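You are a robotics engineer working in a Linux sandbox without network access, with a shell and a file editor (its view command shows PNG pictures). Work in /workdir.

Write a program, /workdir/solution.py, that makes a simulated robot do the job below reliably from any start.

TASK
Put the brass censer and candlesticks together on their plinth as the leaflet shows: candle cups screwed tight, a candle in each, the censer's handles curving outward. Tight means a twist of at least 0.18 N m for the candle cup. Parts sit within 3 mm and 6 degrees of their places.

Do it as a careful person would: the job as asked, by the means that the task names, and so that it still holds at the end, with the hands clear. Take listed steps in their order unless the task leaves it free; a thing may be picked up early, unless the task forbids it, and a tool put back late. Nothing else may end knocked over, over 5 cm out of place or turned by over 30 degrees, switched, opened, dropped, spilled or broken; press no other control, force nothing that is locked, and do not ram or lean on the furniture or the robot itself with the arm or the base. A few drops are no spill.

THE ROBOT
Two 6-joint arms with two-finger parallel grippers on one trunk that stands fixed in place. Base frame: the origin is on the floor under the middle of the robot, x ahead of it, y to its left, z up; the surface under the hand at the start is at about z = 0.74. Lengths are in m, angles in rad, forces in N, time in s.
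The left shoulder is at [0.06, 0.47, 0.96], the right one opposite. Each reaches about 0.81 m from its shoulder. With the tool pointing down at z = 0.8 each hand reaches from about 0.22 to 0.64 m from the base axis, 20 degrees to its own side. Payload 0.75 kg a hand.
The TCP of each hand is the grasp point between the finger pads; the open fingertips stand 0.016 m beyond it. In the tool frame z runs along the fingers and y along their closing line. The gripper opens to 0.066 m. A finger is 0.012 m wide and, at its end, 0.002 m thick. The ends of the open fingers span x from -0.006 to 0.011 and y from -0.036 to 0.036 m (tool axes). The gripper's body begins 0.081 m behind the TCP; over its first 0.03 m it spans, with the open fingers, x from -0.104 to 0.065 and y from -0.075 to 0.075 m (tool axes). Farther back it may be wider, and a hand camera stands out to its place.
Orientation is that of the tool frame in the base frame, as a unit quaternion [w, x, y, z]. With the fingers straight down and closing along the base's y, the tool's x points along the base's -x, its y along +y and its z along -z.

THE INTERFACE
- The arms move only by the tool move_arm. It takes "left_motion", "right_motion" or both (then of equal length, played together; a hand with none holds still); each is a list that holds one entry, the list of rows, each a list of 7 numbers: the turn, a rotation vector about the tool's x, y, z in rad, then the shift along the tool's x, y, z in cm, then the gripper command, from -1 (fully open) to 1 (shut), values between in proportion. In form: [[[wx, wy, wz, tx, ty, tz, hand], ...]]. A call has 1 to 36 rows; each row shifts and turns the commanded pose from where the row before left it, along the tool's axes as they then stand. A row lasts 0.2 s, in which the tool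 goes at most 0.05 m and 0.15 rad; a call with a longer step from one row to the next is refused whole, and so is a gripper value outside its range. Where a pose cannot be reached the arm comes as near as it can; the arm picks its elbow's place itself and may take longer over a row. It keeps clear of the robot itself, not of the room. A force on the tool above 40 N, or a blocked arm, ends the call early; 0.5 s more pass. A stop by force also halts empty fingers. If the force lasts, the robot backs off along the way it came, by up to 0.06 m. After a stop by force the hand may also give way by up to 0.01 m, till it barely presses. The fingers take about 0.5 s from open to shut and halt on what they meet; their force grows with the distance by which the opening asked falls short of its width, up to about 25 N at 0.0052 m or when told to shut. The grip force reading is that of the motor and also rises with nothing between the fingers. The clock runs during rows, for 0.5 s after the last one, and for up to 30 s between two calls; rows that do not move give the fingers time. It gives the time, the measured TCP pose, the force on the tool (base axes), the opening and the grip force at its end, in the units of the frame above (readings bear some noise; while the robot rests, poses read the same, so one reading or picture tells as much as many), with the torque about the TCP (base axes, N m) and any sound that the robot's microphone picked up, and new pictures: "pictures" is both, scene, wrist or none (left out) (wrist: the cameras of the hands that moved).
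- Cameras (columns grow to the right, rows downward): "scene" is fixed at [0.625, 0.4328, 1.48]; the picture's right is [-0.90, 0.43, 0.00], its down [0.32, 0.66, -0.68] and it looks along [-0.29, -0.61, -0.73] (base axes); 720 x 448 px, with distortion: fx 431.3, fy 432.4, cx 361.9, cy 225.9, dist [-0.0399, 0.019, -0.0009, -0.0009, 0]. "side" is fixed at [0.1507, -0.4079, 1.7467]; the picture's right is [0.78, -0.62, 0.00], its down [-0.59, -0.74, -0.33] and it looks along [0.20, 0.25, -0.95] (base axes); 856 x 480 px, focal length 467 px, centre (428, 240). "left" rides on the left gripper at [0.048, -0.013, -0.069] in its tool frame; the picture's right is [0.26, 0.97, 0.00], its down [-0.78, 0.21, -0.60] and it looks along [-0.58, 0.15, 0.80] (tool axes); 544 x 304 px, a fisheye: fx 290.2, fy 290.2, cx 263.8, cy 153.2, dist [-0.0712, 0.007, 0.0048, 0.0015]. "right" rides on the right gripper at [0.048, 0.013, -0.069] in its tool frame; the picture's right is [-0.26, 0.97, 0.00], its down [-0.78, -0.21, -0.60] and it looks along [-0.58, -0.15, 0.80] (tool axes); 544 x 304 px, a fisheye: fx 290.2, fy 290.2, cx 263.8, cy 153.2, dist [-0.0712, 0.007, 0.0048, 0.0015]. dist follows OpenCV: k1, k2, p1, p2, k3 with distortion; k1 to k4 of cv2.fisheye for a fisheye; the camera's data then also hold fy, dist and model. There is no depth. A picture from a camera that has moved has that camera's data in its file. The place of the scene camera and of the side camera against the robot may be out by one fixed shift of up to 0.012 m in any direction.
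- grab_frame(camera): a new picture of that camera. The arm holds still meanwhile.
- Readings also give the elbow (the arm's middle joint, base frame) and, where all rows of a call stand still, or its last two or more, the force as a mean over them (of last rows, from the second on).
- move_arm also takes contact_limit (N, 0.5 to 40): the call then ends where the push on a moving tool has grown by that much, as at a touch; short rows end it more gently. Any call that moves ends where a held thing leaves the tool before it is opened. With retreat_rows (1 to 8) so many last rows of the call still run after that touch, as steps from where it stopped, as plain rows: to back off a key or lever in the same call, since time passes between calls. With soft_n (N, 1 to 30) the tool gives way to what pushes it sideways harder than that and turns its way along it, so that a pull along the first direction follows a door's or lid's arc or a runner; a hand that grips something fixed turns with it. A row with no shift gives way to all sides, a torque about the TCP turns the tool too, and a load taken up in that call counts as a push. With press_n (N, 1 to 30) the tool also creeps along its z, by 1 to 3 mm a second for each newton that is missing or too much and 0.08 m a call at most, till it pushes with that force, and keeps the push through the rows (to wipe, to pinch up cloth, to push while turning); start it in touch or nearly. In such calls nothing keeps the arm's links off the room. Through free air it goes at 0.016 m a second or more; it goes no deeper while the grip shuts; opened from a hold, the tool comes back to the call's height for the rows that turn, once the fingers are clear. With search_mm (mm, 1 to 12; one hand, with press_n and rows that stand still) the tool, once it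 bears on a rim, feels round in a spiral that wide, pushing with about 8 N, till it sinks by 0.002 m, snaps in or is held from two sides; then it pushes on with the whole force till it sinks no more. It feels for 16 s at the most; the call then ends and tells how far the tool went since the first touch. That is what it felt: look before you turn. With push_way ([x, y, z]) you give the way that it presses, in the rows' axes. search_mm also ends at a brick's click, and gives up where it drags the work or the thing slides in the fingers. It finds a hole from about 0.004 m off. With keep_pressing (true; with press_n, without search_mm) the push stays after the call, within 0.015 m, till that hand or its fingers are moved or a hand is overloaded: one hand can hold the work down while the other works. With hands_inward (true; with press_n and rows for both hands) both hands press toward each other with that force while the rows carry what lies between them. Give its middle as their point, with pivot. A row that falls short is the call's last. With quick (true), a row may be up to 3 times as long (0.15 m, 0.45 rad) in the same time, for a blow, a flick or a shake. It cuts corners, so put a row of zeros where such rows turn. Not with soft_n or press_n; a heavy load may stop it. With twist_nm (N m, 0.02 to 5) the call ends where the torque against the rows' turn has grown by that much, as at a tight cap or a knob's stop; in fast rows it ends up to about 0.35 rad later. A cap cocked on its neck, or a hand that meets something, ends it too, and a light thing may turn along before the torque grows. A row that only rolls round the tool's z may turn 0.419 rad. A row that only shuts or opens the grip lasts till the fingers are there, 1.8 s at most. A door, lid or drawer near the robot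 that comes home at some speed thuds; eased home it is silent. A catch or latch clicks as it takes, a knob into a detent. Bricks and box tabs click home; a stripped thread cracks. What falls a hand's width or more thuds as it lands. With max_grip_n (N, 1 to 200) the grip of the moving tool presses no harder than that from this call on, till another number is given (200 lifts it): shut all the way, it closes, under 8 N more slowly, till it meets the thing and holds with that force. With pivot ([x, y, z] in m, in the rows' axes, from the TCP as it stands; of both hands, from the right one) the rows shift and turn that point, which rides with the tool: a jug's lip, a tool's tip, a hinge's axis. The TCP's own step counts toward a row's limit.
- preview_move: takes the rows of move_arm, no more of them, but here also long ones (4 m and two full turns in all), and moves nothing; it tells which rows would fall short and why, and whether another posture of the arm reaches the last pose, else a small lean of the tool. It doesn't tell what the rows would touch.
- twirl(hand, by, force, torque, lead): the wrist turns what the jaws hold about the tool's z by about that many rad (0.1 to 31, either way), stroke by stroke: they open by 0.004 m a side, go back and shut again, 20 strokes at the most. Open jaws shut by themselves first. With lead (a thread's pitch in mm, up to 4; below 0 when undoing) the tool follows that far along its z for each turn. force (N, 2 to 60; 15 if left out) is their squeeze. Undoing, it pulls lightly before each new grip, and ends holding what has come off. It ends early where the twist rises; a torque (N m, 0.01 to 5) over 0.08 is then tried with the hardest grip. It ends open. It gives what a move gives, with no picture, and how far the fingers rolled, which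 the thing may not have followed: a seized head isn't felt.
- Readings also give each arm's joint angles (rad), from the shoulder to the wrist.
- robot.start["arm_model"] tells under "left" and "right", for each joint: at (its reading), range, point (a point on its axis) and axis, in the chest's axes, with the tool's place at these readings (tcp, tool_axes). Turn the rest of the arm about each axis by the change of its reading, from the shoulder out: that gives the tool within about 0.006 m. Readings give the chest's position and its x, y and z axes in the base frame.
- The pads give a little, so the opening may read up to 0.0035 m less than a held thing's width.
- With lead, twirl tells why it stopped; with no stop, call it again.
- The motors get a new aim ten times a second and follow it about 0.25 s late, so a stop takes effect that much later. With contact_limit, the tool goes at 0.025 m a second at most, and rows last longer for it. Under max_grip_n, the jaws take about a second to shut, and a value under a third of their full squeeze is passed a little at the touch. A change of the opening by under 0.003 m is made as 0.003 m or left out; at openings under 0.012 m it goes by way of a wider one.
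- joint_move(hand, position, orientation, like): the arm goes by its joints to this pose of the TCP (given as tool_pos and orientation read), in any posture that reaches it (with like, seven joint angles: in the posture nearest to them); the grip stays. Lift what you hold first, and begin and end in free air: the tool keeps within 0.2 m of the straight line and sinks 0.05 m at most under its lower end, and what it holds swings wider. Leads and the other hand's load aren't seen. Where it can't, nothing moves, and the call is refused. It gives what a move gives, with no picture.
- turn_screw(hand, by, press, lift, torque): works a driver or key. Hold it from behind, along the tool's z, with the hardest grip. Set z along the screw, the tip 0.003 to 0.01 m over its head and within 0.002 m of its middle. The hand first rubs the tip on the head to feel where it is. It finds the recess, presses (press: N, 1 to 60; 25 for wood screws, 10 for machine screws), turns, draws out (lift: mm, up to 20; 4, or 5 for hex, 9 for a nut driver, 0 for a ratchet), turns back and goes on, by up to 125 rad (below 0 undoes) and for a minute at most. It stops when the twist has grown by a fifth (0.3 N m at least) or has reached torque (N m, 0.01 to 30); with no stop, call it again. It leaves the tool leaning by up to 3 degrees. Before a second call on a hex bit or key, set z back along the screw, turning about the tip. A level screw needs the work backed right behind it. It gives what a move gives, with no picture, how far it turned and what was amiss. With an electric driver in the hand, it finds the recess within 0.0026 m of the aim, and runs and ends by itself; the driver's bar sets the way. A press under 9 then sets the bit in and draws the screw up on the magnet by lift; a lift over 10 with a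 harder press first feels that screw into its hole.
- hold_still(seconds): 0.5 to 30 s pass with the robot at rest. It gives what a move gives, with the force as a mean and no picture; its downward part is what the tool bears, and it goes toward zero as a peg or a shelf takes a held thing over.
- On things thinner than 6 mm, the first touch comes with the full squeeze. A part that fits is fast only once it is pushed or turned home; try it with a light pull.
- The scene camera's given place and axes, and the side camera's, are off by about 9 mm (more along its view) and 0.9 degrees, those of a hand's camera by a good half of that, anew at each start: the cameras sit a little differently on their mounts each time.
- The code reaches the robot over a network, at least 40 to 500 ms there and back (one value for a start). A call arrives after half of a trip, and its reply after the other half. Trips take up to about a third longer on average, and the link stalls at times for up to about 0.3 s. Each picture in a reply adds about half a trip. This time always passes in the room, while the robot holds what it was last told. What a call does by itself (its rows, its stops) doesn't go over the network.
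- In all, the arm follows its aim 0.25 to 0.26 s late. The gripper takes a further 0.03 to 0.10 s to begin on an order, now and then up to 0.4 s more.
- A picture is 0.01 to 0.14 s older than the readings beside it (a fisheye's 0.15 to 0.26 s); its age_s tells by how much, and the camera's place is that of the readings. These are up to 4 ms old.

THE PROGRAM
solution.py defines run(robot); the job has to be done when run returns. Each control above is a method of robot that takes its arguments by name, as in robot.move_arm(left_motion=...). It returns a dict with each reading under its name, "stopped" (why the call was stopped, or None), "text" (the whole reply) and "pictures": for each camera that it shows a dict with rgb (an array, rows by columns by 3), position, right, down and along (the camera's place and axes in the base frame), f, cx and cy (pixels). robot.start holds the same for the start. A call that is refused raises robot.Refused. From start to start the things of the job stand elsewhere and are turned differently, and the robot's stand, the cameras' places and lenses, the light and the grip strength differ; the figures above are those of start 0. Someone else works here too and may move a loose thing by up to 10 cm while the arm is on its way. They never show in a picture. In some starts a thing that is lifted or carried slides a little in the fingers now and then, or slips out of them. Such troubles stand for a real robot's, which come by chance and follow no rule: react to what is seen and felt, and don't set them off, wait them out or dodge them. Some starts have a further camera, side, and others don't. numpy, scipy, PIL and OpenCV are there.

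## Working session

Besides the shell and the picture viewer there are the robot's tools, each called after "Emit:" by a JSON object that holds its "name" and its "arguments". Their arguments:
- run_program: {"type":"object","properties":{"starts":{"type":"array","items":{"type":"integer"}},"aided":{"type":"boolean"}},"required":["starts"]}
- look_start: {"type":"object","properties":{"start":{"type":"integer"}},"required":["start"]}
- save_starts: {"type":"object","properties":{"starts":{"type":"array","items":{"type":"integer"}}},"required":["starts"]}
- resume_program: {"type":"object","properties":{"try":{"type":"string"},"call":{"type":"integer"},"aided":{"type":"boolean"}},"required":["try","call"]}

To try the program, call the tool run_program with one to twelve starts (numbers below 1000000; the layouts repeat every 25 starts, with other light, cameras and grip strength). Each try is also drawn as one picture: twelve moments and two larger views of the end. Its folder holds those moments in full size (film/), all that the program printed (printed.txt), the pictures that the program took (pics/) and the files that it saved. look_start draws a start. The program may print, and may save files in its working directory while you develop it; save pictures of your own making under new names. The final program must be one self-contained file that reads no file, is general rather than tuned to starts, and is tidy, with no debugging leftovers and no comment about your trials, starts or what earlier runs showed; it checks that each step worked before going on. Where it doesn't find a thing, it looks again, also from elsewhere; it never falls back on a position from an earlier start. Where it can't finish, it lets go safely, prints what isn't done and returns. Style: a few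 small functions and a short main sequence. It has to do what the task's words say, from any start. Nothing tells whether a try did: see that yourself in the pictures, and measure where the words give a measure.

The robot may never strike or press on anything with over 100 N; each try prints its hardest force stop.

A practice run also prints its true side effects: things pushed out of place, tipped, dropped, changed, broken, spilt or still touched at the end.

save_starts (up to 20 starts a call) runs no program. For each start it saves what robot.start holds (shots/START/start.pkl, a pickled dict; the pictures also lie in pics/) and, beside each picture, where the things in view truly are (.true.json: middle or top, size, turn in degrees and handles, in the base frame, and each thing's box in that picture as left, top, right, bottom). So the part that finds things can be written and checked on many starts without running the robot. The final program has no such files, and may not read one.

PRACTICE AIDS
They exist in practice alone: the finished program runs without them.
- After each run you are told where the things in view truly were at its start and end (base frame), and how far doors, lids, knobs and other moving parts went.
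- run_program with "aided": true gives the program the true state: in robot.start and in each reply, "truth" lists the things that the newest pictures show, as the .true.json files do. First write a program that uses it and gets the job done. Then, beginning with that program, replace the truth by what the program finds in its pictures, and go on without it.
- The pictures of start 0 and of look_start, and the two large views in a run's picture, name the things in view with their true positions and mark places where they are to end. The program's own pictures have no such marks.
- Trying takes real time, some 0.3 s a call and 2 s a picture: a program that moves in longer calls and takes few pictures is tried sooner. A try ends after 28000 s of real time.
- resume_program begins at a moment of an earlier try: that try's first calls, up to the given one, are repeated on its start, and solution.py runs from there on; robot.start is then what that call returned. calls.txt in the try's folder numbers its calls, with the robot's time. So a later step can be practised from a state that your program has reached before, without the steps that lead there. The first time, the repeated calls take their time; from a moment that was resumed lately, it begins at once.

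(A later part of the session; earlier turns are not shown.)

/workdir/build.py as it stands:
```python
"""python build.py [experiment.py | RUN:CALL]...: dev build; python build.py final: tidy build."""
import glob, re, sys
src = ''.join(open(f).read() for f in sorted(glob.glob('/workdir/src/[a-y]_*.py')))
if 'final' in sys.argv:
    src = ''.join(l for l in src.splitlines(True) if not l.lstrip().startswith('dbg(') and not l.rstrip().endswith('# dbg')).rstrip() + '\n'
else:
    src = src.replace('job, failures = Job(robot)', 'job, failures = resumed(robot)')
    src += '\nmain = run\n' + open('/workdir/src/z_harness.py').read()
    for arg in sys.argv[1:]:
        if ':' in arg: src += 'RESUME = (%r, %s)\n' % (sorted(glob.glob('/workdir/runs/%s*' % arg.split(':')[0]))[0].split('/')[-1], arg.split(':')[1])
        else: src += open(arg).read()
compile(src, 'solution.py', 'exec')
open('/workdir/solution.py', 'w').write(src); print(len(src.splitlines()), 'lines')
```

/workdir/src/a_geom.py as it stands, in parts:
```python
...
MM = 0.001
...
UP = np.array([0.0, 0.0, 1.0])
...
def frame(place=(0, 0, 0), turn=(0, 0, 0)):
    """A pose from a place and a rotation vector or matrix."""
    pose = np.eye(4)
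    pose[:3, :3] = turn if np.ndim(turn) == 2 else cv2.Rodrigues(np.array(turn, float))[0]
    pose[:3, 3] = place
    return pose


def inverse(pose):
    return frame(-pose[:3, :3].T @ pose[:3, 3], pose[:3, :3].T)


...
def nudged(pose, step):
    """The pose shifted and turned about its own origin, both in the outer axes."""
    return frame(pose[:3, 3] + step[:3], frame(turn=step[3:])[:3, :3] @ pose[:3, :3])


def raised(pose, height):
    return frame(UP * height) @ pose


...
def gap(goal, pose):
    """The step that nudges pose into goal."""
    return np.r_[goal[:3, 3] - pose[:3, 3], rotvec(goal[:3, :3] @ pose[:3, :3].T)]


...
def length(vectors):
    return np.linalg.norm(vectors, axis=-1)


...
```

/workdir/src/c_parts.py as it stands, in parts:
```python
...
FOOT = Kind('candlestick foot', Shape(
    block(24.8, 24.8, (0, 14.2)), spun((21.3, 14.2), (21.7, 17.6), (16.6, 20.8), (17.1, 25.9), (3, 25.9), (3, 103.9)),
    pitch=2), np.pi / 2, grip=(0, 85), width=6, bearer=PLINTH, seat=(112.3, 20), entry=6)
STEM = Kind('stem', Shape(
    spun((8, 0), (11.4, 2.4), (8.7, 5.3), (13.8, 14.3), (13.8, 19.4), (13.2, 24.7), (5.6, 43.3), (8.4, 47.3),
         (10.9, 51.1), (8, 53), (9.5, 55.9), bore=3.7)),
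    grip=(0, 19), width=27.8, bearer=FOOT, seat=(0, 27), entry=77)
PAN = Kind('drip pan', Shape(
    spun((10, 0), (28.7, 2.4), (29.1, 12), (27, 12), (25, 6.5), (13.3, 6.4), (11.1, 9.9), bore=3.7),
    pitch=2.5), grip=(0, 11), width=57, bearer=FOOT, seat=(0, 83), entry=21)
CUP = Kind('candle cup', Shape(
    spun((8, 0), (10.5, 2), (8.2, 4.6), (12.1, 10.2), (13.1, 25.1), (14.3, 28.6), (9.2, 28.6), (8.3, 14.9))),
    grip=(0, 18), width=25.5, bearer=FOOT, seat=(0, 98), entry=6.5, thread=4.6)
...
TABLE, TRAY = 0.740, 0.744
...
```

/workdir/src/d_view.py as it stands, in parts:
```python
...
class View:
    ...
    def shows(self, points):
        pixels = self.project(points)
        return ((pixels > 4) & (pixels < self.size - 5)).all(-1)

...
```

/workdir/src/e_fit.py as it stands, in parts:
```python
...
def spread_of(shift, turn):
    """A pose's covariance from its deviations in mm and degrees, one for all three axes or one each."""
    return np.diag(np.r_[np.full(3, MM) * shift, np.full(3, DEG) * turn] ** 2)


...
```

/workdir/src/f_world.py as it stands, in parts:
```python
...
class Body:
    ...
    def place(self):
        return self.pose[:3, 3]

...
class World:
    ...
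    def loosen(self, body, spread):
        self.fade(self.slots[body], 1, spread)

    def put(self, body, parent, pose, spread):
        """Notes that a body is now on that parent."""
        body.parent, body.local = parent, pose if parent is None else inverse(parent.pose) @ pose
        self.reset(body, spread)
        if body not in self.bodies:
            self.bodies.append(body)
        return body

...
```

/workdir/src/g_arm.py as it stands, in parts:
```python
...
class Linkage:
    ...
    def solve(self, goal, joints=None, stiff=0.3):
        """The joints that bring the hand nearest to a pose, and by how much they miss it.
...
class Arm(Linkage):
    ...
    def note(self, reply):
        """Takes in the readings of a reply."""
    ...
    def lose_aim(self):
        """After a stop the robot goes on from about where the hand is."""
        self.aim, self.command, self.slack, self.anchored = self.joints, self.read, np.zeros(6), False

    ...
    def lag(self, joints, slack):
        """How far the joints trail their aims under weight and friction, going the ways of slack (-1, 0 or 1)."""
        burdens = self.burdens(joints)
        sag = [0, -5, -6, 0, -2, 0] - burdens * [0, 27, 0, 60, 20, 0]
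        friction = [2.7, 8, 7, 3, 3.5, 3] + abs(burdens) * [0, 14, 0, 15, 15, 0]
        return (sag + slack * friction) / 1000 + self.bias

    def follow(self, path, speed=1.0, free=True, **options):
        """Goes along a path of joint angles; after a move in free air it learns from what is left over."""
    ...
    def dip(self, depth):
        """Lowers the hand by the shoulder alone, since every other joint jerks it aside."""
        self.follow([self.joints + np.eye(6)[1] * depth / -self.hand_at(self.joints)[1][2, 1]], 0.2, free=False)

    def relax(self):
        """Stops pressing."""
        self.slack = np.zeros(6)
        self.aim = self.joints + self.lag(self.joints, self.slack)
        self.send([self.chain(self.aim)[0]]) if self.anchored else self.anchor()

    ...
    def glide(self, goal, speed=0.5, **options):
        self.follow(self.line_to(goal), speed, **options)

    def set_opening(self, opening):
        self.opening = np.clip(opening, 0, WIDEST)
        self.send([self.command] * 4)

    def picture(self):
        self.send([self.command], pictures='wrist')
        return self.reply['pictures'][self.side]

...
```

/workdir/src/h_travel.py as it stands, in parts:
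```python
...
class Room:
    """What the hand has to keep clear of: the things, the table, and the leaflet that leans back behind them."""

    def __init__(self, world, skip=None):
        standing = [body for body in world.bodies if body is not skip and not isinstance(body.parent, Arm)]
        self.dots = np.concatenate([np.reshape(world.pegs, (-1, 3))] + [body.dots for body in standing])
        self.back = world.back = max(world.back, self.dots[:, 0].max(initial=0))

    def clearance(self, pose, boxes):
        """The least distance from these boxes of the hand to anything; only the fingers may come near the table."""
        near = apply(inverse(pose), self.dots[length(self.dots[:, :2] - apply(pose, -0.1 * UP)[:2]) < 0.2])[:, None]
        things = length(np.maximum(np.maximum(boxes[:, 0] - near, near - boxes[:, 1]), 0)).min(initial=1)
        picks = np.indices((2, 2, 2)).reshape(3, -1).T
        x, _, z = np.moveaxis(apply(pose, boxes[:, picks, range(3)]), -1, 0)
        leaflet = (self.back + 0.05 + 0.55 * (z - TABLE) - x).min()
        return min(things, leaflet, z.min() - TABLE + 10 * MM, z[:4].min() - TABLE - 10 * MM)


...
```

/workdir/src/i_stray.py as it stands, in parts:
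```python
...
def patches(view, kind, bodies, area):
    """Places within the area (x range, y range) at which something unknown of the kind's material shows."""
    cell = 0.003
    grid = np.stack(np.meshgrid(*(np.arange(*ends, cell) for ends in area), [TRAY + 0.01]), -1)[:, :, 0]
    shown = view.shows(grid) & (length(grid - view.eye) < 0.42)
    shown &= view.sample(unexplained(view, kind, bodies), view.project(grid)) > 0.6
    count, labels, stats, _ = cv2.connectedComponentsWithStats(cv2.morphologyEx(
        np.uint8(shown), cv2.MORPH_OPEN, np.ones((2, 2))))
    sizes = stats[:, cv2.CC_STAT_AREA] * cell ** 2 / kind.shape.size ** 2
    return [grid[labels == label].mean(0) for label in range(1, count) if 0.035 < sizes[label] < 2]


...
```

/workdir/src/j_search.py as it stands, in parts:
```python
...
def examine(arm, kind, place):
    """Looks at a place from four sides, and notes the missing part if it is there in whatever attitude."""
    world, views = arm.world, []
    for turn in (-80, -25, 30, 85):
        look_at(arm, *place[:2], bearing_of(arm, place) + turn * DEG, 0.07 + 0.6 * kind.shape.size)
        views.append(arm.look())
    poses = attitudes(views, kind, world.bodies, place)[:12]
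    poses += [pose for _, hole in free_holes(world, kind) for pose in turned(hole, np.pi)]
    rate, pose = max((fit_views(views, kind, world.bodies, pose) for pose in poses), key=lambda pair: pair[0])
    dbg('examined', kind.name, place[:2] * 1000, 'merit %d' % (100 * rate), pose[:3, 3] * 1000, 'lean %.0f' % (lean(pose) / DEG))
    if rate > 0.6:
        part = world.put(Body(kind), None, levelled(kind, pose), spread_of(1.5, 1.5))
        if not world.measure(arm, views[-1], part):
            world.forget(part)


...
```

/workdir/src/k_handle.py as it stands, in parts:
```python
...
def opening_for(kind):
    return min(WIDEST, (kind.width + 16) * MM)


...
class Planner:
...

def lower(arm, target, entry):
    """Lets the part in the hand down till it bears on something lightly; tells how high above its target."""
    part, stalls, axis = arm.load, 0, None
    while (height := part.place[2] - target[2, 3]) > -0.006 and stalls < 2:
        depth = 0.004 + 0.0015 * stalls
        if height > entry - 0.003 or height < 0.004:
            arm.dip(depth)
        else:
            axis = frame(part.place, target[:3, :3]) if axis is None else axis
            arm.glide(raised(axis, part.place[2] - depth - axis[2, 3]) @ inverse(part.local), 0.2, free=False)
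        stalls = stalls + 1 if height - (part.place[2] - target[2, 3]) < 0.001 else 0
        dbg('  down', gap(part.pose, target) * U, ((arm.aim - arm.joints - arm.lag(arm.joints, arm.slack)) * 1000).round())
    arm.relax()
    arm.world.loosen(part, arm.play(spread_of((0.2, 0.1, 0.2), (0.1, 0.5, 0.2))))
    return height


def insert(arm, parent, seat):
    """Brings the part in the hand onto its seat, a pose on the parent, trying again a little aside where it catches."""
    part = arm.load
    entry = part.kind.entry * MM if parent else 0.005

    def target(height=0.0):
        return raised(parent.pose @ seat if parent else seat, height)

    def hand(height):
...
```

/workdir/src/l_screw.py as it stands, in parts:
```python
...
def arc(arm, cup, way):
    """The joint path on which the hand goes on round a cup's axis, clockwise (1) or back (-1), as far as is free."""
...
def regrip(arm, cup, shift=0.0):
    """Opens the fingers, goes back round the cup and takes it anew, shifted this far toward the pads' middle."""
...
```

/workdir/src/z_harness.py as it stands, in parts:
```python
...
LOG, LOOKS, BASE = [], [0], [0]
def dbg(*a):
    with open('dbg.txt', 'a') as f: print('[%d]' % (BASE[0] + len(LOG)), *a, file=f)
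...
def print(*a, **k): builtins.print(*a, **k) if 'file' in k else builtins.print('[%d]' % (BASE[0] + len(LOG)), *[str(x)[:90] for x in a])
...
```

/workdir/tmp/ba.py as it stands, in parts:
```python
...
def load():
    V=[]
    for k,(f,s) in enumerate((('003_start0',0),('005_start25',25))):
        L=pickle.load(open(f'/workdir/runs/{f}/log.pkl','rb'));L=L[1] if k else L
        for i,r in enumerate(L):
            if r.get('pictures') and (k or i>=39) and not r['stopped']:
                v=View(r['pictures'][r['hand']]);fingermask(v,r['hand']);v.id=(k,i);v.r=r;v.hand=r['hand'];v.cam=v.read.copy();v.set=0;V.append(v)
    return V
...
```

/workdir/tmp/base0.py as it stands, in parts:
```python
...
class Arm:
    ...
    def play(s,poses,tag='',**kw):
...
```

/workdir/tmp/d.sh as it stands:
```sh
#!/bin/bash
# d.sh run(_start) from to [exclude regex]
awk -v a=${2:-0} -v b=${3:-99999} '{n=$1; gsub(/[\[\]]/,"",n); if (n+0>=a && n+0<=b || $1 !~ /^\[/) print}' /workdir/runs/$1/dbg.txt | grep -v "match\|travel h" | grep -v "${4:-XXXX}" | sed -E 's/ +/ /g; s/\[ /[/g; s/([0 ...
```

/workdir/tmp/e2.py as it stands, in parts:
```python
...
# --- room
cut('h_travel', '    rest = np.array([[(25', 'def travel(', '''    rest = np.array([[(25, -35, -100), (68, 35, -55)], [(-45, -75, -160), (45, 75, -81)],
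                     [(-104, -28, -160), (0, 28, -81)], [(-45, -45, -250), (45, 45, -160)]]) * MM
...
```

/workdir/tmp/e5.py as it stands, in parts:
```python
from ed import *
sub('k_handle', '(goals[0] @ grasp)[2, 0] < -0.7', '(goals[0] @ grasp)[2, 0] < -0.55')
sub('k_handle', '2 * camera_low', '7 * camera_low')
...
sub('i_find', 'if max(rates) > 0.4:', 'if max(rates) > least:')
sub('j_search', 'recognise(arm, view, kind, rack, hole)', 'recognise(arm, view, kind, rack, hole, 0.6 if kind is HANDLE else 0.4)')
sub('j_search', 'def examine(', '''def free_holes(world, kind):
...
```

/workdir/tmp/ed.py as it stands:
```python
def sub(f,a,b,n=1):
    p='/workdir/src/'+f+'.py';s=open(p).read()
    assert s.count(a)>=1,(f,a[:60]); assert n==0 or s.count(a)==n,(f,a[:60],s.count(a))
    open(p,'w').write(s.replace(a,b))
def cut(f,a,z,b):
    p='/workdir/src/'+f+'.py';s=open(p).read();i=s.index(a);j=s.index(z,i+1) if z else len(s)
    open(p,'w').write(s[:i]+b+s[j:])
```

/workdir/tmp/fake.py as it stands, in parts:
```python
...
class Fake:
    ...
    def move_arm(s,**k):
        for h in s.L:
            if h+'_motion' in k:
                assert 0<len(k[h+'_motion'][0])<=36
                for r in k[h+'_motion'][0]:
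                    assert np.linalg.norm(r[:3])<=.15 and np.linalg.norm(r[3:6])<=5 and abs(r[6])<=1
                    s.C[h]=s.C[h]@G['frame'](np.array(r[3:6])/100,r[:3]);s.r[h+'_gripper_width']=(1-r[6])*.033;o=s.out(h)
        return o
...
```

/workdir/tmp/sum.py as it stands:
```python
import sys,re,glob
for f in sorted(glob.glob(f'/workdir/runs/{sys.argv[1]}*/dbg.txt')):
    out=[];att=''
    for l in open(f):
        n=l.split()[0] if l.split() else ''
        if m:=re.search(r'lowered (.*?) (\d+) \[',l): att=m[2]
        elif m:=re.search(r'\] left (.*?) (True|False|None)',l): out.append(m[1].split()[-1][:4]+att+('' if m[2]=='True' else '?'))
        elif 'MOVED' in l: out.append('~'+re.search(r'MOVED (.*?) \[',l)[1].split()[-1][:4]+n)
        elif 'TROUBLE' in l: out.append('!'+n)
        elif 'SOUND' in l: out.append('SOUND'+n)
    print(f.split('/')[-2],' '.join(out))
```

```bash
cd /workdir; cat > tmp/p1.py <<'E'
from ed import *
sub('h_travel', """        return min(things, leaflet, z.min() - TABLE + 10 * MM, z[:4].min() - TABLE - 10 * MM)""",
"""        return min(things, leaflet, x.min() - 0.12, z.min() - TABLE + 10 * MM, z[:4].min() - TABLE - 10 * MM)""")
sub('h_travel', "the things, the table, and the leaflet that leans back behind them.", "the things, the table, the trunk, and the leaflet that leans back.")
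sub('i_stray', "    shown = view.shows(grid) & (length(grid - view.eye) < 0.42)\n", "    shown = view.shows(grid) & (length(grid - view.eye) < 0.42) & (grid[..., 0] > 0.22)\n")
sub('j_search', "    if rate > 0.6:", "    if rate > 0.47:")
cut('k_handle', 'def lower(', 'def insert(', '''def rub(arm, bearing, reach=1.5 * MM):
    """Presses lightly and moves the hand to and fro, so that its load slips off an edge."""
    way = frame(turn=UP * bearing)[:3, 0] * reach
    poses = [frame(side * way - UP * 0.004) @ arm.pose for side in (0, 1, -1, 0)]
    arm.follow([arm.solve(pose, arm.joints)[0] for pose in poses], 0.05, free=False)


def lower(arm, target, entry):
    """Lets the part in the hand down till it bears on something lightly; tells how high above its target."""
    part, stalls, axis = arm.load, 0, None
    while (height := part.place[2] - target[2, 3]) > -0.006:
        depth, within = 0.004 + 0.0015 * stalls, 0.004 < height < entry - 0.003
        if stalls >= (8 if within else 2):
            break
        if stalls >= 2:
            rub(arm, 1.2 * stalls)
        elif within:
            axis = frame(part.place, target[:3, :3]) if axis is None else axis
            arm.glide(raised(axis, part.place[2] - depth - axis[2, 3]) @ inverse(part.local), 0.2, free=False)
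        else:
            arm.dip(depth)
        sunk = height - (part.place[2] - target[2, 3])
        stalls, axis = stalls + 1 if sunk < (0.001 if stalls < 2 else 0.002) else 0, axis if stalls < 2 else None
        dbg('  down', stalls, gap(part.pose, target) * U, ((arm.aim - arm.joints - arm.lag(arm.joints, arm.slack)) * 1000).round())
    arm.relax()
    arm.world.loosen(part, arm.play(spread_of((0.2, 0.1, 0.2), (0.1, 0.5, 0.2))))
    return height


''')
E
cd tmp; python p1.py; cd ..; cat > tmp/exp.py <<'E'
# practice only: repeated insertions with different ways past the rod's shoulder, and the cup's angle against the twist
ORDER = (FOOT, STEM, PAN, CUP)
_insert, _rub, MODE = insert, rub, [0]
def rub(arm, bearing):
    z = arm.place[2]
    if MODE[0] < 3: _rub(arm, bearing, [0.8, 1.5, 2.5][MODE[0]] * MM)
    else:
        r = arm.note(arm.robot.move_arm(right_motion=[[[0, 0, 0, 0, 0, 0, 1]] * 2], press_n=4, search_mm=2, push_way=(-arm.read[2, :3]).tolist()))
        dbg('  search', [l for l in r['text'].splitlines() if ':' not in l[:28] or 'search' in l][:3]); arm.lose_aim()
    dbg('RUB', MODE[0], arm.load.kind.name, 'sunk %.1f' % ((z - arm.place[2]) / MM))
def insert(arm, parent, seat):
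    part = arm.load
    if parent and part.kind in (STEM, PAN):
        for k in range(8):
            MODE[0] = k % 4
            _insert(arm, parent, seat)
            top = raised(parent.pose @ seat, part.kind.entry * MM + 0.012) @ inverse(part.local)
            arm.glide(top, 0.3, free=False)
    MODE[0] = 1
    _insert(arm, parent, seat)
_pick, DROPPED = pick, []
def pick(arm, part, grasp):
    _pick(arm, part, grasp)
    if part.kind is STEM and not DROPPED:
        DROPPED.append(1); rng = np.random.default_rng(len(LOG))
        arm.glide(nudged(arm.pose, np.r_[rng.normal(size=2) * .003, rng.uniform(0, .015), rng.normal(size=2) * .06, 0]), .5)
        dbg('PRACTICE DROP', part.kind.name)
        arm.set_opening(opening_for(part.kind))
def cupyaw(arm):
    arm.picture()
    return [(t['yaw'], t['centre'], t['tilt']) for t in arm.reply.get('truth', []) if 'cup' in t['name']]
def tighten(arm, cup, foot):
    arm.world.put(cup, foot, cup.pose, spread_of(0.5, 0.5))
    arm.dip(0.004)
    caught = False
    while not caught:
        dbg('YAW', cupyaw(arm))
        while not caught and (path := arc(arm, cup, 1)):
            caught = not arm.follow(path, 0.5, free=False, twist_nm=0.09)
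        regrip(arm, cup)
    for twist in (0.06, 0.1, 0.14, 0.18, 0.18, 0.22, 0.22, 0.26):
        dbg('YAW', cupyaw(arm)); before = arm.joints
        stop = not arm.follow(arc(arm, cup, 1)[:6] or [arm.joints], 0.2, free=False, twist_nm=twist)
        dbg('TWIST', twist, stop, round(arm.twist * 100), round((arm.joints - before)[5] * 57.3, 1), round(arm.width / MM, 1), cupyaw(arm))
        regrip(arm, cup)
    dbg('YAW', cupyaw(arm))
    r = arm.note(arm.robot.twirl(hand='right', by=0.5, torque=0.2, lead=1.0)); arm.lose_aim(); arm.opening = arm.width
    dbg('TWIRL', r['stopped'], r['text'][:600].replace('\n', ' | '), r['text'][-400:].replace('\n', ' | ')); dbg('YAW', cupyaw(arm))
E
python build.py tmp/exp.py
```

```text
2027 lines
```

Emit:
{"name": "run_program", "arguments": {"starts": [5,15], "aided": true}}

```text
start 5: the program ran to its end; ended at 4584 s after 2528 calls; force stops 0; side effects: none; picture: runs/025_start5/film.png
truly, at the start (base frame, m): rosewood plinth middle [0.404, -0.206, 0.753], turned -57.0 degrees; candlestick foot middle [0.275, 0.165, 0.796], turned -90.0 degrees; candlestick stem middle [0.45, 0.19, 0.772], turned -90.0 degrees; drip pan middle [0.358, 0.165, 0.75], turned -90.0 degrees; red candle middle [0.498, 0.14, 0.777], turned -90.0 degrees; candlestick foot middle [0.275, 0.055, 0.796], turned -90.0 degrees; candlestick stem middle [0.45, 0.03, 0.772], turned -90.0 degrees; drip pan middle [0.358, 0.055, 0.75], turned -90.0 degrees; red candle middle [0.498, 0.08, 0.777], turned -90.0 degrees; censer pedestal middle [0.28, -0.455, 0.767], turned -90.0 degrees; censer bowl middle [0.35, -0.55, 0.769], turned -90.0 degrees; censer handle middle [0.37, -0.448, 0.776], turned -90.0 degrees; censer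 handle middle [0.43, -0.448, 0.776], turned -90.0 degrees; censer lid middle [0.456, -0.598, 0.765], turned 119.0 degrees; lotus bud finial middle [0.272, -0.609, 0.76], turned 63.0 degrees; candle cup middle [0.435, 0.135, 0.758], turned -90.0 degrees
truly, at the end (base frame, m): rosewood plinth middle [0.403, -0.205, 0.753], turned -57.0 degrees; candlestick foot middle [0.465, -0.299, 0.812], turned -148.0 degrees; candlestick stem middle [0.464, -0.299, 0.815], turned -124.0 degrees; drip pan middle [0.464, -0.299, 0.849], turned -115.0 degrees; red candle middle [0.503, 0.133, 0.777], turned -90.0 degrees; candlestick foot middle [0.341, -0.112, 0.812], turned -148.0 degrees; candlestick stem middle [0.341, -0.111, 0.815], turned -171.0 degrees; drip pan middle [0.341, -0.112, 0.849], turned -101.0 degrees; red candle middle [0.504, 0.073, 0.777], turned -90.0 degrees; censer pedestal middle [0.28, -0.455, 0.767], turned -90.0 degrees; censer bowl middle [0.35, -0.55, 0.769], turned -90.0 degrees; censer handle middle [0.37, -0.448, 0.776], turned -90.0 degrees; censer handle middle [0.43, -0.448, 0.776], turned -90.0 degrees; censer lid middle [0.456, -0.598, 0.765], turned 119.0 degrees; lotus bud finial middle [0.272, -0.609, 0.76], turned 63.0 degrees; candle cup middle [0.465, -0.299, 0.867], turned 114.0 degrees
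[285] the stem has left the fingers
[328] the stem has left the fingers
[2528] real 5557 s, cpu 162 s, calls 2528

start 15: the program ran to its end; ended at 4476 s after 2544 calls; force stops 0; side effects: none; picture: runs/025_start15/film.png
truly, at the start (base frame, m): rosewood plinth middle [0.438, -0.189, 0.753], turned 98.0 degrees; candlestick foot middle [0.318, 0.175, 0.796], turned -90.0 degrees; candlestick stem middle [0.493, 0.201, 0.772], turned -90.0 degrees; drip pan middle [0.401, 0.176, 0.75], turned -90.0 degrees; red candle middle [0.542, 0.151, 0.777], turned -90.0 degrees; candlestick foot middle [0.319, 0.065, 0.796], turned -90.0 degrees; candlestick stem middle [0.494, 0.041, 0.772], turned -90.0 degrees; drip pan middle [0.402, 0.066, 0.75], turned -90.0 degrees; red candle middle [0.542, 0.091, 0.777], turned -90.0 degrees; censer pedestal middle [0.335, -0.465, 0.767], turned -108.0 degrees; censer bowl middle [0.395, -0.598, 0.769], turned 11.0 degrees; censer handle middle [0.405, -0.451, 0.776], turned -91.0 degrees; censer handle middle [0.465, -0.451, 0.776], turned -91.0 degrees; censer lid middle [0.505, -0.561, 0.765], turned 94.0 degrees; lotus bud finial middle [0.313, -0.559, 0.76], turned 135.0 degrees; candle cup middle [0.479, 0.146, 0.758], turned -90.0 degrees
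truly, at the end (base frame, m): rosewood plinth middle [0.44, -0.187, 0.753], turned 99.0 degrees; candlestick foot middle [0.457, -0.298, 0.812], turned -172.0 degrees; candlestick stem middle [0.457, -0.299, 0.815], turned -136.0 degrees; drip pan middle [0.457, -0.299, 0.849], turned -143.0 degrees; red candle middle [0.538, 0.15, 0.777], turned -96.0 degrees; candlestick foot middle [0.424, -0.077, 0.812], turned 8.0 degrees; candlestick stem middle [0.424, -0.077, 0.815], turned -135.0 degrees; drip pan middle [0.424, -0.077, 0.849], turned -144.0 degrees; red candle middle [0.539, 0.091, 0.777], turned -94.0 degrees; censer pedestal middle [0.335, -0.465, 0.767], turned -108.0 degrees; censer bowl middle [0.395, -0.598, 0.769], turned 11.0 degrees; censer handle middle [0.405, -0.451, 0.776], turned -91.0 degrees; censer handle middle [0.465, -0.451, 0.776], turned -91.0 degrees; censer lid middle [0.505, -0.561, 0.765], turned 94.0 degrees; lotus bud finial middle [0.313, -0.559, 0.76], turned 135.0 degrees; candle cup middle [0.457, -0.298, 0.867], turned -164.0 degrees
[270] the stem has left the fingers
[338] the stem is not where it was
[2166] the right arm was stopped in row 35 (right hand): the held thing left the tool; the comman
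[2544] real 5358 s, cpu 159 s, calls 2544
```

```bash
cd /workdir; for s in 5 15; do grep "RUB\|lowered [sd]\|plan \|TROUBLE" runs/025_start$s/dbg.txt | sed -E 's/ +/ /g' | python -c "
import sys,re
o=[]
for l in sys.stdin:
    w=l.split()
    if w[1]=='RUB': o.append('r%s:%s'%(w[2],w[-1]))
    elif w[1]=='lowered':
        v=re.findall(r'-?\d+\.\d*',l.split('[')[2]); o.append('=%.0f'%float(v[2]))
    else: o.append('\n'+l.strip()[:70]+'\n')
print(' '.join(o))"; grep "YAW\|TWI\|search" runs/025_start$s/dbg.txt | grep -v "YAW \[\]" | cut -c1-150 | tail -32; done
```

```text
[122] plan candlestick foot cost 0.0 0 0 plinth
 
[211] plan candlestick foot cost 0.1 0 0 plinth
 
[285] TROUBLE the stem has left the fingers
 
[328] TROUBLE the stem has left the fingers
 =2 
[389] plan stem cost 1.6 38 55 candlestick foot
 r0:0.1 r0:-0.2 r0:0.0 r0:0.1 r0:-0.1 r0:0.0 =67 r0:-0.0 r0:-0.1 r0:-0.0 r0:-0.0 r0:-0.0 r0:3.2 =1 r1:-0.3 r1:2.3 =1 r2:0.0 r2:4.0 =0 r3:66.1 =1 r0:0.1 r0:3.8 =0 =0 r2:1.3 r2:3.8 =1 r3:0.1 r3:9.1 r3:37.3 =-0 r1:-0.0 r1:-0.2 r1:-0.4 r1:-0.0 r1:-0.0 r1:0.0 =68 =0 =0 
[885] plan stem cost 0.2 0 0 candlestick foot
 r0:3.7 =-0 =1 r2:2.3 =1 =1 r0:-0.4 r0:2.8 =0 =1 =1 r3:0.2 r3:66.3 =0 =0 
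[1322] plan drip pan cost 1.5 7 6 candlestick foot
 r0:-0.2 r0:-0.5 r0:-0.5 r0:-0.2 r0:-0.4 r0:-0.1 =13 r0:4.0 =2 =2 =2 =2 r0:4.0 =2 =2 =2 =2 =23 r1:-0.1 r1:-0.5 r1:-0.5 r1:-0.7 r1:-0.2 r1:-0.5 =16 =2 =1 
[1654] plan drip pan cost 0.1 0 1 candlestick foot
 r0:2.9 =1 =1 =1 =22 =21 r3:9.2 =1 =22 r0:3.6 =1 r1:2.7 =1 =1 r3:9.6 =1 r1:-0.0 r1:-0.3 r1:-0.7 r1:-0.3 r1:-0.1 r1:-0.4 =12 r1:3.3 =0 
[2037] plan candle cup cost 0.2 0 0 candlestick foot
 
[2319] plan candle cup cost 0.3 0 1 candlestick foot

[2236] TWIST 0.22 False -3 34.4 20.6 [(-89.0, [0.441, 0.125, 0.758], 0)]
[2246] YAW [(-89.0, [0.441, 0.125, 0.758], 0)]
[2248] TWIST 0.22 True -7 4.9 25.2 [(-89.0, [0.441, 0.125, 0.758], 0)]
[2257] YAW [(-89.0, [0.441, 0.125, 0.758], 0)]
[2260] TWIST 0.26 False 21 33.5 23.5 [(-89.0, [0.441, 0.125, 0.758], 0)]
[2269] YAW [(-89.0, [0.441, 0.125, 0.758], 0)]
[2270] TWIRL None clock: 3992.9 | left_tool_pos: [0.2956, 0.2841, 0.9745] | left_orientation: [-0.009, -0.016, 1.0, -0.005] | left_contact_force: [0.2
[2271] YAW [(-89.0, [0.441, 0.125, 0.758], 0)]
[2361] YAW [(122.0, [0.463, -0.299, 0.871], 0)]
[2373] YAW [(-56.0, [0.464, -0.299, 0.871], 0)]
[2388] YAW [(-29.0, [0.464, -0.299, 0.87], 0)]
[2401] YAW [(0.0, [0.465, -0.299, 0.869], 0)]
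[2418] YAW [(30.0, [0.465, -0.299, 0.868], 0)]
[2434] YAW [(120.0, [0.465, -0.299, 0.867], 0)]
[2436] TWIST 0.06 True -5 0.8 24.5 [(120.0, [0.465, -0.299, 0.867], 0)]
[2445] YAW [(120.0, [0.464, -0.299, 0.867], 0)]
[2447] TWIST 0.1 True -2 2.2 24.2 [(120.0, [0.465, -0.299, 0.867], 0)]
[2458] YAW [(120.0, [0.465, -0.299, 0.868], 0)]
[2460] TWIST 0.14 True 0 0.3 24.4 [(119.0, [0.465, -0.299, 0.868], 0)]
[2467] YAW [(119.0, [0.464, -0.299, 0.867], 0)]
[2469] TWIST 0.18 True -4 0.8 24.4 [(119.0, [0.465, -0.299, 0.867], 0)]
[2476] YAW [(119.0, [0.465, -0.299, 0.867], 0)]
[2478] TWIST 0.18 True -3 1.8 24.4 [(118.0, [0.465, -0.299, 0.867], 0)]
[2489] YAW [(118.0, [0.464, -0.299, 0.867], 0)]
[2491] TWIST 0.22 True -7 3.8 24.4 [(115.0, [0.464, -0.299, 0.867], 0)]
[2498] YAW [(115.0, [0.465, -0.299, 0.867], 0)]
[2500] TWIST 0.22 True -1 2.0 24.4 [(114.0, [0.464, -0.299, 0.867], 0)]
[2507] YAW [(114.0, [0.464, -0.299, 0.867], 0)]
[2509] TWIST 0.26 True -8 1.3 24.4 [(113.0, [0.464, -0.299, 0.867], 0)]
[2517] YAW [(114.0, [0.464, -0.299, 0.867], 0)]
[2518] TWIRL None clock: 4563.3 | left_tool_pos: [0.2955, 0.2828, 0.9707] | left_orientation: [-0.016, -0.018, 1.0, -0.001] | left_contact_force: [0.1
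[2519] YAW [(114.0, [0.465, -0.299, 0.867], 0)]

[109] plan candlestick foot cost 0.8 0 0 plinth
 
[198] plan candlestick foot cost 0.0 0 0 plinth
 
[270] TROUBLE the stem has left the fingers
 =4 
[330] plan stem cost 1.6 38 55 candlestick foot
 
[338] TROUBLE the stem is not where it was
 =2 
[407] plan stem cost 1.6 38 55 candlestick foot
 =1 r1:-1.5 r1:1.4 r1:-0.5 r1:-0.5 r1:-0.8 r1:-0.4 =69 =1 =1 r3:66.3 =1 =2 r1:1.0 r1:4.3 =1 r2:0.0 r2:-0.1 r2:-0.4 r2:-1.6 r2:1.0 r2:0.0 =68 =1 =1 r1:-1.3 r1:3.0 =1 =1 
[899] plan stem cost 0.2 0 0 candlestick foot
 r0:3.6 =1 r1:3.0 =1 r2:-0.2 r2:-0.2 r2:-0.2 r2:0.2 r2:-0.5 r2:0.0 =68 =1 r3:66.6 =0 =1 r1:-0.4 r1:0.0 r1:6.1 =1 =1 =1 r1:4.8 =1 =3 
[1358] plan drip pan cost 0.1 0 1 candlestick foot
 r0:-0.1 r0:-0.4 r0:0.1 r0:0.1 r0:-0.1 r0:8.3 =2 r1:0.0 r1:1.9 r1:4.3 =1 r2:0.0 r2:4.6 =2 =2 r0:-0.1 r0:0.1 r0:4.7 =2 r1:-0.0 r1:3.2 =1 =2 r3:10.0 =2 =22 r1:-0.0 r1:0.0 r1:3.1 =1 =4 
[1704] plan drip pan cost 0.1 0 0 candlestick foot
 r0:-0.2 r0:4.0 =1 =2 r2:2.1 =1 r3:10.3 =1 r0:2.9 =1 r1:-0.2 r1:3.1 =1 =1 r3:10.1 =1 =1 
[2017] plan candle cup cost 0.2 0 0 candlestick foot
 
[2166] TROUBLE the right arm was stopped in row 35 (right hand): the h
 
[2337] plan candle cup cost 0.2 0 0 candlestick foot

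[2254] TWIST 0.22 True -1 0.4 24.8 [(-90.0, [0.477, 0.144, 0.758], 0)]
[2265] YAW [(-90.0, [0.477, 0.144, 0.758], 0)]
[2267] TWIST 0.22 True -5 0.5 24.4 [(-90.0, [0.477, 0.144, 0.758], 0)]
[2275] YAW [(-90.0, [0.477, 0.144, 0.758], 0)]
[2277] TWIST 0.26 True -4 0.6 24.8 [(-90.0, [0.477, 0.144, 0.758], 0)]
[2285] YAW [(-90.0, [0.477, 0.144, 0.758], 0)]
[2286] TWIRL None clock: 3873.3 | left_tool_pos: [0.321, 0.2754, 0.9646] | left_orientation: [-0.013, -0.016, 1.0, -0.015] | left_contact_force: [-0.5
[2287] YAW [(-90.0, [0.477, 0.144, 0.758], 0)]
[2377] YAW [(-156.0, [0.456, -0.299, 0.871], 0)]
[2389] YAW [(38.0, [0.456, -0.299, 0.871], 0)]
[2403] YAW [(70.0, [0.456, -0.299, 0.87], 0)]
[2417] YAW [(102.0, [0.457, -0.298, 0.869], 0)]
[2431] YAW [(130.0, [0.457, -0.297, 0.868], 0)]
[2445] YAW [(-152.0, [0.458, -0.298, 0.867], 0)]
[2447] TWIST 0.06 True -2 0.7 25.5 [(-152.0, [0.457, -0.298, 0.867], 0)]
[2454] YAW [(-152.0, [0.458, -0.298, 0.868], 0)]
[2456] TWIST 0.1 True -8 0.9 25.5 [(-152.0, [0.458, -0.298, 0.868], 1)]
[2464] YAW [(-152.0, [0.457, -0.298, 0.867], 0)]
[2466] TWIST 0.14 True -2 1.2 25.2 [(-153.0, [0.457, -0.298, 0.867], 0)]
[2473] YAW [(-152.0, [0.457, -0.298, 0.867], 0)]
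[2475] TWIST 0.18 True -1 13.0 24.4 [(-155.0, [0.457, -0.298, 0.867], 0)]
[2486] YAW [(-154.0, [0.457, -0.298, 0.867], 0)]
[2488] TWIST 0.18 True -6 10.9 25.2 [(-156.0, [0.457, -0.298, 0.867], 0)]
[2497] YAW [(-156.0, [0.458, -0.298, 0.868], 0)]
[2500] TWIST 0.22 False 33 33.1 24.4 [(-162.0, [0.457, -0.298, 0.867], 0)]
[2512] YAW [(-162.0, [0.458, -0.298, 0.868], 0)]
[2515] TWIST 0.22 False 5 34.3 22.9 [(-163.0, [0.455, -0.298, 0.868], 1)]
[2524] YAW [(-164.0, [0.457, -0.298, 0.867], 0)]
[2526] TWIST 0.26 True 2 0.4 24.8 [(-164.0, [0.457, -0.298, 0.867], 0)]
[2533] YAW [(-164.0, [0.457, -0.298, 0.867], 0)]
[2534] TWIRL the twist at the wrist rose to the torque asked for clock: 4456.8 | left_tool_pos: [0.3243, 0.2772, 0.9734] | left_orientation: [0.004, -
[2535] YAW [(-164.0, [0.457, -0.298, 0.867], 0)]
```

```bash
cd /workdir
python tmp/sum.py 020; grep -h "search" runs/025_start*/dbg.txt | cut -c1-330 | head -7;  tmp/d.sh 025_start15 2140 2200 "look\|line"
```

```text
020_start102 pede0 bowl0 hand0 ![261] ~hand[293] ![303] ~hand[335] ~hand[337] ![344] ~hand[376] ~hand[380] ![384]
020_start104 pede3 ![219] bowl0 hand1 hand1 lid1 fini0? foot2 foot6 ![735] foot4 stem4 stem3 pan13 pan0 cup1 ![1847] cup0 cand0 cand0
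020_start105 pede0 bowl0 hand0 hand0 lid0 fini0? foot0 foot2 stem1 stem1 pan1 pan3 cup4 cup0 cand0 cand1
020_start106 pede0 bowl0 hand0 hand0 lid0 fini0? foot1 foot0 stem1 stem1 ![840] pan4 ![1015] pan5 cup0 cup2 cand2 cand0
020_start107 pede1 bowl0 hand0 hand0 lid0 fini0? foot0 foot0 stem7 stem1 pan3 ![1020] pan1 ![1318] cup2 cup0 cand0 cand0
020_start108 pede1 bowl0 hand0 hand0 lid0 fini0? foot5 foot0 stem6 stem1 pan2 ~pan[1065] pan0 cup0? cup3? cand0 cand0
020_start109 pede2 bowl0 hand0 hand0 lid0 fini2? foot0 foot0 stem7 stem0 pan1 pan9 ![1437] cup3 cup0 cand0 cand1
020_start111 pede2 bowl0 hand0 hand0 lid0 fini0? foot0 foot0 stem1 stem5 pan2 pan6 cup1 ![1539] ![1754] cup5? cand0 cand0 ![2137] hand0 ![2160] ![2251] ![2346]
020_start112 pede2 bowl0 hand1 hand0 lid0 fini0? foot0 foot0 stem1 stem0 ![869] pan3 pan0 cup0? ![1377] cup0 cand0 cand0
020_start113 pede8 bowl0 hand0 hand1 lid0 fini0? foot0 foot0 stem1 stem0 pan0 pan11 cup0 ![1548] cup0? cand0 cand0
020_start114 pede0 bowl0 hand0 hand0 lid0 ![323] fini0? foot0 foot4 stem0 stem1 pan2 pan13 cup0 cup0 cand1 cand1
020_start115 pede3 bowl0 hand0 hand0 lid0 fini0? foot0 foot1 stem0 stem2 pan3 ![1268] pan1 cup0 cup3 cand0 cand0
[602]   search ["right joints allow a turn about the tool's z of: [4.014, -1.92]", 'the right tool went since the first touch: [-0.0002, 0.0004, -0.0659]', 'stopped in row 2 (right hand): it sank and bears again, or is held from two sides; the commanded pose is now the measured one']
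[1102]   search ["right joints allow a turn about the tool's z of: [2.967, -2.967]", 'the right tool went since the first touch: [0.0016, 0.0024, -0.0661]', 'stopped in row 2 (right hand): it sank and bears again, or is held from two sides; the commanded pose is now the measured one']
[1605]   search ["right joints allow a turn about the tool's z of: [3.142, -2.967]", 'the right tool went since the first touch: [0.0002, 0.0004, -0.0001]']
[1829]   search ["right joints allow a turn about the tool's z of: [2.967, -2.967]", 'the right tool went since the first touch: [0.0011, 0.0003, -0.01]', 'stopped in row 2 (right hand): it sank and bears again, or is held from two sides; the commanded pose is now the measured one']
[1943]   search ["right joints allow a turn about the tool's z of: [2.967, -2.967]", 'the right tool went since the first touch: [0.0021, 0.002, -0.01]', 'stopped in row 2 (right hand): it sank and bears again, or is held from two sides; the commanded pose is now the measured one']
[593]   search ["right joints allow a turn about the tool's z of: [2.269, -3.84]", 'the right tool went since the first touch: [0.0007, 0.0022, -0.0659]', 'stopped in row 2 (right hand): it sank and bears again, or is held from two sides; the commanded pose is now the measured one']
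[764]   search ["right joints allow a turn about the tool's z of: [2.094, -3.84]", 'the right tool went since the first touch: [0.0001, 0.0001, -0.0002]']
[2141] pick off [-0.3 0.0 -1.2]
[2143] closed 25.5 30.8
[2145] YAW [(-90.0, [0.4, 0.1, 0.7], 0)]
[2146] STOP move_arm stopped in row 6 (right hand): the torque grew by the amount asked; the commanded pose is now the measured on
[2147] TWIST 0.1 True -6 0.3 25.5 [(-90.0, [0.4, 0.1, 0.7], 0)]
[2151] pick off [-0.5 0.2 -0.6 ]
[2153] closed 25.5 30.9
[2155] YAW [(-90.0, [0.4, 0.1, 0.7], 0)]
[2156] STOP move_arm stopped in row 6 (right hand): the torque grew by the amount asked; the commanded pose is now the measured on
[2157] TWIST 0.1 True -2 0.4 25.5 [(-90.0, [0.4, 0.1, 0.7], 0)]
[2161] pick off [0.2 0.1 1.5]
[2163] closed 25.2 31.1
[2165] YAW [(-90.0, [0.4, 0.1, 0.7], 0)]
[2166] STOP move_arm stopped in row 35 (right hand): the held thing left the tool; the commanded pose is now the measured one
[2166] TROUBLE the right arm was stopped in row 35 (right hand): the held thing left the tool; the commanded pose is now the measu
[2167] state saved candle cup
[2180] pick off [-0.3 0.0 0.5]
[2182] closed 25.2 30.1
[2184] YAW [(-90.0, [0.4, 0.1, 0.7], 0)]
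[2185] STOP move_arm stopped in row 5 (right hand): the torque grew by the amount asked; the commanded pose is now the measured on
[2191] pick off [-0.0 0.0 0.8]
[2193] closed 25.2 31.0
[2195] YAW [(-90.0, [0.4, 0.1, 0.7], 0)]
[2196] STOP move_arm stopped in row 6 (right hand): the torque grew by the amount asked; the commanded pose is now the measured on
[2197] TWIST 0.0 True 1 0.6 24.8 [(-90.0, [0.4, 0.1, 0.7], 0)]
```

```bash
cd /workdir; python - <<'E'
import pickle,glob
for s in (5,15):
  _,L=pickle.load(open(f'/workdir/runs/025_start{s}/log.pkl','rb'))
  for i,(n,kw,r) in enumerate(L):
    if 'search_mm' in kw:
        ex={k:v for k,v in r.items() if not k.startswith(('left','right_','chest','truth','text','right '))}
        print(i,round(r['clock']-L[i-1][2]['clock'],1),r['right_contact_force'],str(ex)[:260])
E
tmp/d.sh 025_start5 270 345 "line\|down\|recog" | cut -c1-110;  tmp/d.sh 025_start15 322 372 "line\|down\|recog" | cut -c1-110
```

```text
592 17.6 [12.2, 8.5, -0.2] {'stopped': 'stopped in row 2 (right hand): it sank and bears again, or is held from two sides; the commanded pose is now the measured one', 'clock': 1131.7, 'the right tool went since the first touch': [0.0007, 0.0022, -0.0659], 'stopped in row 2 (right hand)
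763 17.0 [16.4, 8.3, 9.6] {'stopped': None, 'clock': 1406.5, 'the right tool went since the first touch': [0.0001, 0.0001, -0.0002]}
764 16.1 [5.8, 4.4, 0.2] {'stopped': 'stopped in row 2 (right hand): it sank and bears again, or is held from two sides; the commanded pose is now the measured one', 'clock': 1422.6, 'the right tool went since the first touch': [0.0, -0.0006, -0.0091], 'stopped in row 2 (right hand)':
774 6.5 [11.2, 7.8, -0.2] {'stopped': 'stopped in row 2 (right hand): it sank and bears again, or is held from two sides; the commanded pose is now the measured one', 'clock': 1443.3, 'the right tool went since the first touch': [-0.0017, -0.0013, -0.037], 'stopped in row 2 (right hand
1268 17.1 [4.9, 3.5, 11.4] {'stopped': None, 'clock': 2228.6, 'the right tool went since the first touch': [0.0004, 0.0, -0.0003]}
1269 7.9 [-5.3, -2.3, -0.6] {'stopped': 'stopped in row 2 (right hand): it sank and bears again, or is held from two sides; the commanded pose is now the measured one', 'clock': 2236.5, 'the right tool went since the first touch': [0.0004, -0.002, -0.0659], 'stopped in row 2 (right hand)
1802 13.9 [-3.4, -1.5, -1.5] {'stopped': 'stopped in row 2 (right hand): it sank and bears again, or is held from two sides; the commanded pose is now the measured one', 'clock': 3060.5, 'the right tool went since the first touch': [0.0006, -0.0004, -0.0096], 'stopped in row 2 (right hand
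1928 5.9 [-3.5, -1.0, 0.8] {'stopped': 'stopped in row 2 (right hand): it sank and bears again, or is held from two sides; the commanded pose is now the measured one', 'clock': 3245.0, 'the right tool went since the first touch': [-0.0003, -0.0001, -0.0099], 'stopped in row 2 (right han
601 14.7 [-0.4, -3.6, 0.5] {'stopped': 'stopped in row 2 (right hand): it sank and bears again, or is held from two sides; the commanded pose is now the measured one', 'clock': 1089.3, 'the right tool went since the first touch': [-0.0002, 0.0004, -0.0659], 'stopped in row 2 (right hand
1101 11.6 [-3.3, -0.7, 2.1] {'stopped': 'stopped in row 2 (right hand): it sank and bears again, or is held from two sides; the commanded pose is now the measured one', 'clock': 1862.6, 'the right tool went since the first touch': [0.0016, 0.0024, -0.0661], 'stopped in row 2 (right hand)
1604 18.0 [9.3, 9.3, 6.4] {'stopped': None, 'clock': 2642.5, 'the right tool went since the first touch': [0.0002, 0.0004, -0.0001]}
1828 11.9 [-1.2, -0.3, 0.0] {'stopped': 'stopped in row 2 (right hand): it sank and bears again, or is held from two sides; the commanded pose is now the measured one', 'clock': 2994.2, 'the right tool went since the first touch': [0.0011, 0.0003, -0.01], 'stopped in row 2 (right hand)':
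1942 6.1 [-0.9, 0.4, 0.6] {'stopped': 'stopped in row 2 (right hand): it sank and bears again, or is held from two sides; the commanded pose is now the measured one', 'clock': 3159.6, 'the right tool went since the first touch': [0.0021, 0.002, -0.01], 'stopped in row 2 (right hand)': 
[270] look l [0.5 -0.3 -0.1 0.2 -0. 0.1] stem+78/92 cand+77/69
[272] look l [0.1 -0.2 -0.5 0. 0.1 0. ] stem+75/86 cup+71/72 cand+77/62 cand+85/90
[274] look l [-0. -0.4 0.1 0.1 -0. -0. ] stem+68/74 cup+74/77 cand+82/73
[274] pick off [1.5 -0.7 4.1]
[276] look l [0.1 0.1 -0.1 0. -0. 0. ] stem+68/72 cup+74/86 cand+82/85
[278] pick off [-0.0 -0.2 1.2]
[280] closed 26.3 33.2
[281] look l [-0.1 -0. -0. 0. 0. 0. ] stem+63/64
[283] look l [0.1 -0.2 -0.1 0. -0.1 0. ] stem+66/62
[283] in hand True [-0.2 0.1 -1.5 -0.0 0.2 0. ] 26.2
[284] PRACTICE DROP stem
[285] DROP stem [469.9 19.3 787.6]
[285] TROUBLE the stem has left the fingers
[285] state saved stem
[290] look l [-0.6 0.4 -0.6 -0. -0.2 0. ] foot+81/90 cand+81/76 cand+82/82
[294] look l [-0.7 -0.3 0.4 -0.2 -0.1 0.2] foot+78/87
[298] look l [-0.8 -0.5 -0.1 -0.1 -0.3 -0.1] cand+82/77
[302] look l [-0.2 -0.6 0. -0.2 -0.1 -0. ] cand+83/76
[306] look l [0.1 -0.1 -0.3 0.1 0.1 -0. ] cand+74/64 cand+81/73
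[306] examined stem [491.2 -5.7] merit 67 [468.3 15.1 754.4] lean 78
[306] near left stem cost 4.5 (20, 25, array([0.2, 0.0, 0.7]))
[310] look l [-0.3 0.3 -0.3 -0. 0.1 -0.1] plin!54/10 cand+84/71 cand+82/73 stem+75/92
[312] look l [0.6 -0.2 0.1 0. 0.1 -0. ] plin!50/25 cand+85/83 cand+84/79 stem+67/82
[314] look l [0.4 -0.5 -0.5 -0. 0. 0.1] cand+85/86 stem+57/76
[316] look l [-1. 1. -0. -0. 0.1 0.1] cand+85/86 stem+55/68
[318] pick off [1.3 -1.8 7.3]
[320] look l [-1.3 1.7 -0.1 0.1 0.1 0.1] cand+85/81 stem!54/60
[321] pick off [1.5 -1.0 7.2]
[323] look l [-1.3 1.2 -0.2 0.1 0.1 -0. ] cand+85/81 stem+57/61
[323] pick off [1.1 -1.5 6.8]
[326] closed 24.0 31.9
[327] look l [-1.1 1.9 0.1 0.1 0. 0.1] cand+86/87 stem+56/60
[328] STOP move_arm stopped in row 4 (left hand): the held thing left the tool; the commanded pose is now the 
[328] DROP stem [473.0 13.3 765.2]
[328] TROUBLE the stem has left the fingers
[329] state saved stem
[335] look l [-2.2 4.2 1.7 0.3 0.4 0.4] foot+80/84 cand+83/80 cand+82/83
[339] look l [-0.1 1.9 0.3 -0.2 -0.2 -0.8] cup!41/32 foot+77/83 rack!47/30
[344] look l [-3.7 4.2 -0.2 0. 0. 0.5] foot+77/96 cand+80/78
[326] look l [-0.3 -0. -0.1 -0. -0. -0.1] cand+85/77 stem+61/60
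[326] lowered stem 0 [-0.0 0.6 3.8 0.4 0.3 0.6]
[328] look l [2.7 0.5 0.7 0.2 0.1 -0.3] cand+68/66 stem+59/53
[330] look l [-0.4 2.1 0.8 -0.1 0.1 -0.2] foot+72/78 cand+87/88 stem+65/84
[330] plan stem cost 1.6 38 55 candlestick foot
[338] look r [1.9 1.6 0.6 0.7 0.7 -0.7] 
[338] TROUBLE the stem is not where it was
[338] state saved stem
[347] look l [0. 0. 0. 0. 0. 0.] 
[352] look l [0.8 -0.4 1.2 0.6 -0. -0.4] foot+77/92
[356] look l [2.6 1.4 0.3 0.4 -0.1 -0.3] 
[360] look l [2.2 2.7 1.4 0.1 0.2 -0.4] foot+73/85 cand+87/94 cand+88/96
[364] look l [0.4 0.2 0.4 0.3 -0.1 -0. ] foot+80/92 cand+88/93
[368] look l [-0.5 -2.9 -0.8 0.2 -0.5 0.4] foot+73/94 pan!63/16 cand+88/93 cand+88/94
[368] examined stem [312.1 71.2] merit 65 [294.6 90.3 757.0] lean 91
[368] near left stem cost 1.0 (1, 11, array([0.2, 0.0, 0.7]))
[372] look l [1. -0.4 0.1 0.3 -0. 0. ] foot+71/85 cand+85/90 stem+65/94
```

```bash
cd /workdir; grep -H "TROUBLE\|forget" runs/019_*/dbg.txt runs/020_*/dbg.txt runs/02[34]_*/dbg.txt | sed -E 's/runs.//; s/.dbg.txt//; s/_start/_/; s/the right arm was stopped in row [0-9]+ .right hand.:/R/; s/the left arm was stopped in row [0-9]+ .left hand.:/L/; s/; the comm.*//; s/TROUBLE //' | cut -c1-70 | grep -v "^024\|^023" | tr '\n' ';'
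```

```text
019_1:[742] the drip pan is not where it was;019_1:[1033] R the held thing left the tool;019_1:[1396] the candle has not stayed where it was put;019_1:[1426] the candle is not where it was;019_1:[1459] the candle is not where it was;019_1:[1491] the candle is not where it was;019_10:[1219] the candlestick foot is not where it was;019_10:[1259] the candlestick foot is not where it was;019_10:[1296] the candlestick foot is not where it was;019_10:[1334] the candlestick foot is not where it was;019_17:[137] the bowl has left the fingers;019_17:[244] the handle has left the fingers;019_17:[266] forget handle;019_17:[277] the handle is not between the fingers;019_17:[306] the handle is not where it was;019_17:[330] the handle is not where it was;019_3:[512] the lid does not go in;019_3:[1136] the drip pan is not where it was;019_3:[1188] the drip pan has left the fingers;019_3:[1258] the candlestick foot is not where it was;019_3:[1404] the candle cup is not between the fingers;019_3:[1413] the candle cup is not where it was;019_3:[1420] the candle cup is not where it was;020_102:[261] the handle has left the fingers;020_102:[303] the handle is not between the fingers;020_102:[344] the handle is not between the fingers;020_102:[384] the handle is not between the fingers;020_104:[219] the bowl has left the fingers;020_104:[735] the candlestick foot does not sit in its place;020_104:[1847] R the held thing left the tool;020_106:[840] the drip pan has left the fingers;020_106:[1015] the drip pan has left the fingers;020_107:[1020] the drip pan is not where it was;020_107:[1318] R the held thing left the tool;020_109:[1437] R the held thing left the tool;020_111:[1539] the candle cup does not go in;020_111:[1754] the candle cup does not go in;020_111:[2137] the handle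 is no longer in its place;020_111:[2160] the finial is no longer in its place;020_111:[2251] cannot find the finial;020_111:[2346] cannot find the finial;020_112:[869] the drip pan is not where it was;020_112:[1377] R the held thing left the tool;020_113:[1548] R the held thing left the tool;020_114:[323] the finial is not where it was;020_115:[1268] the drip pan does not go in;
```

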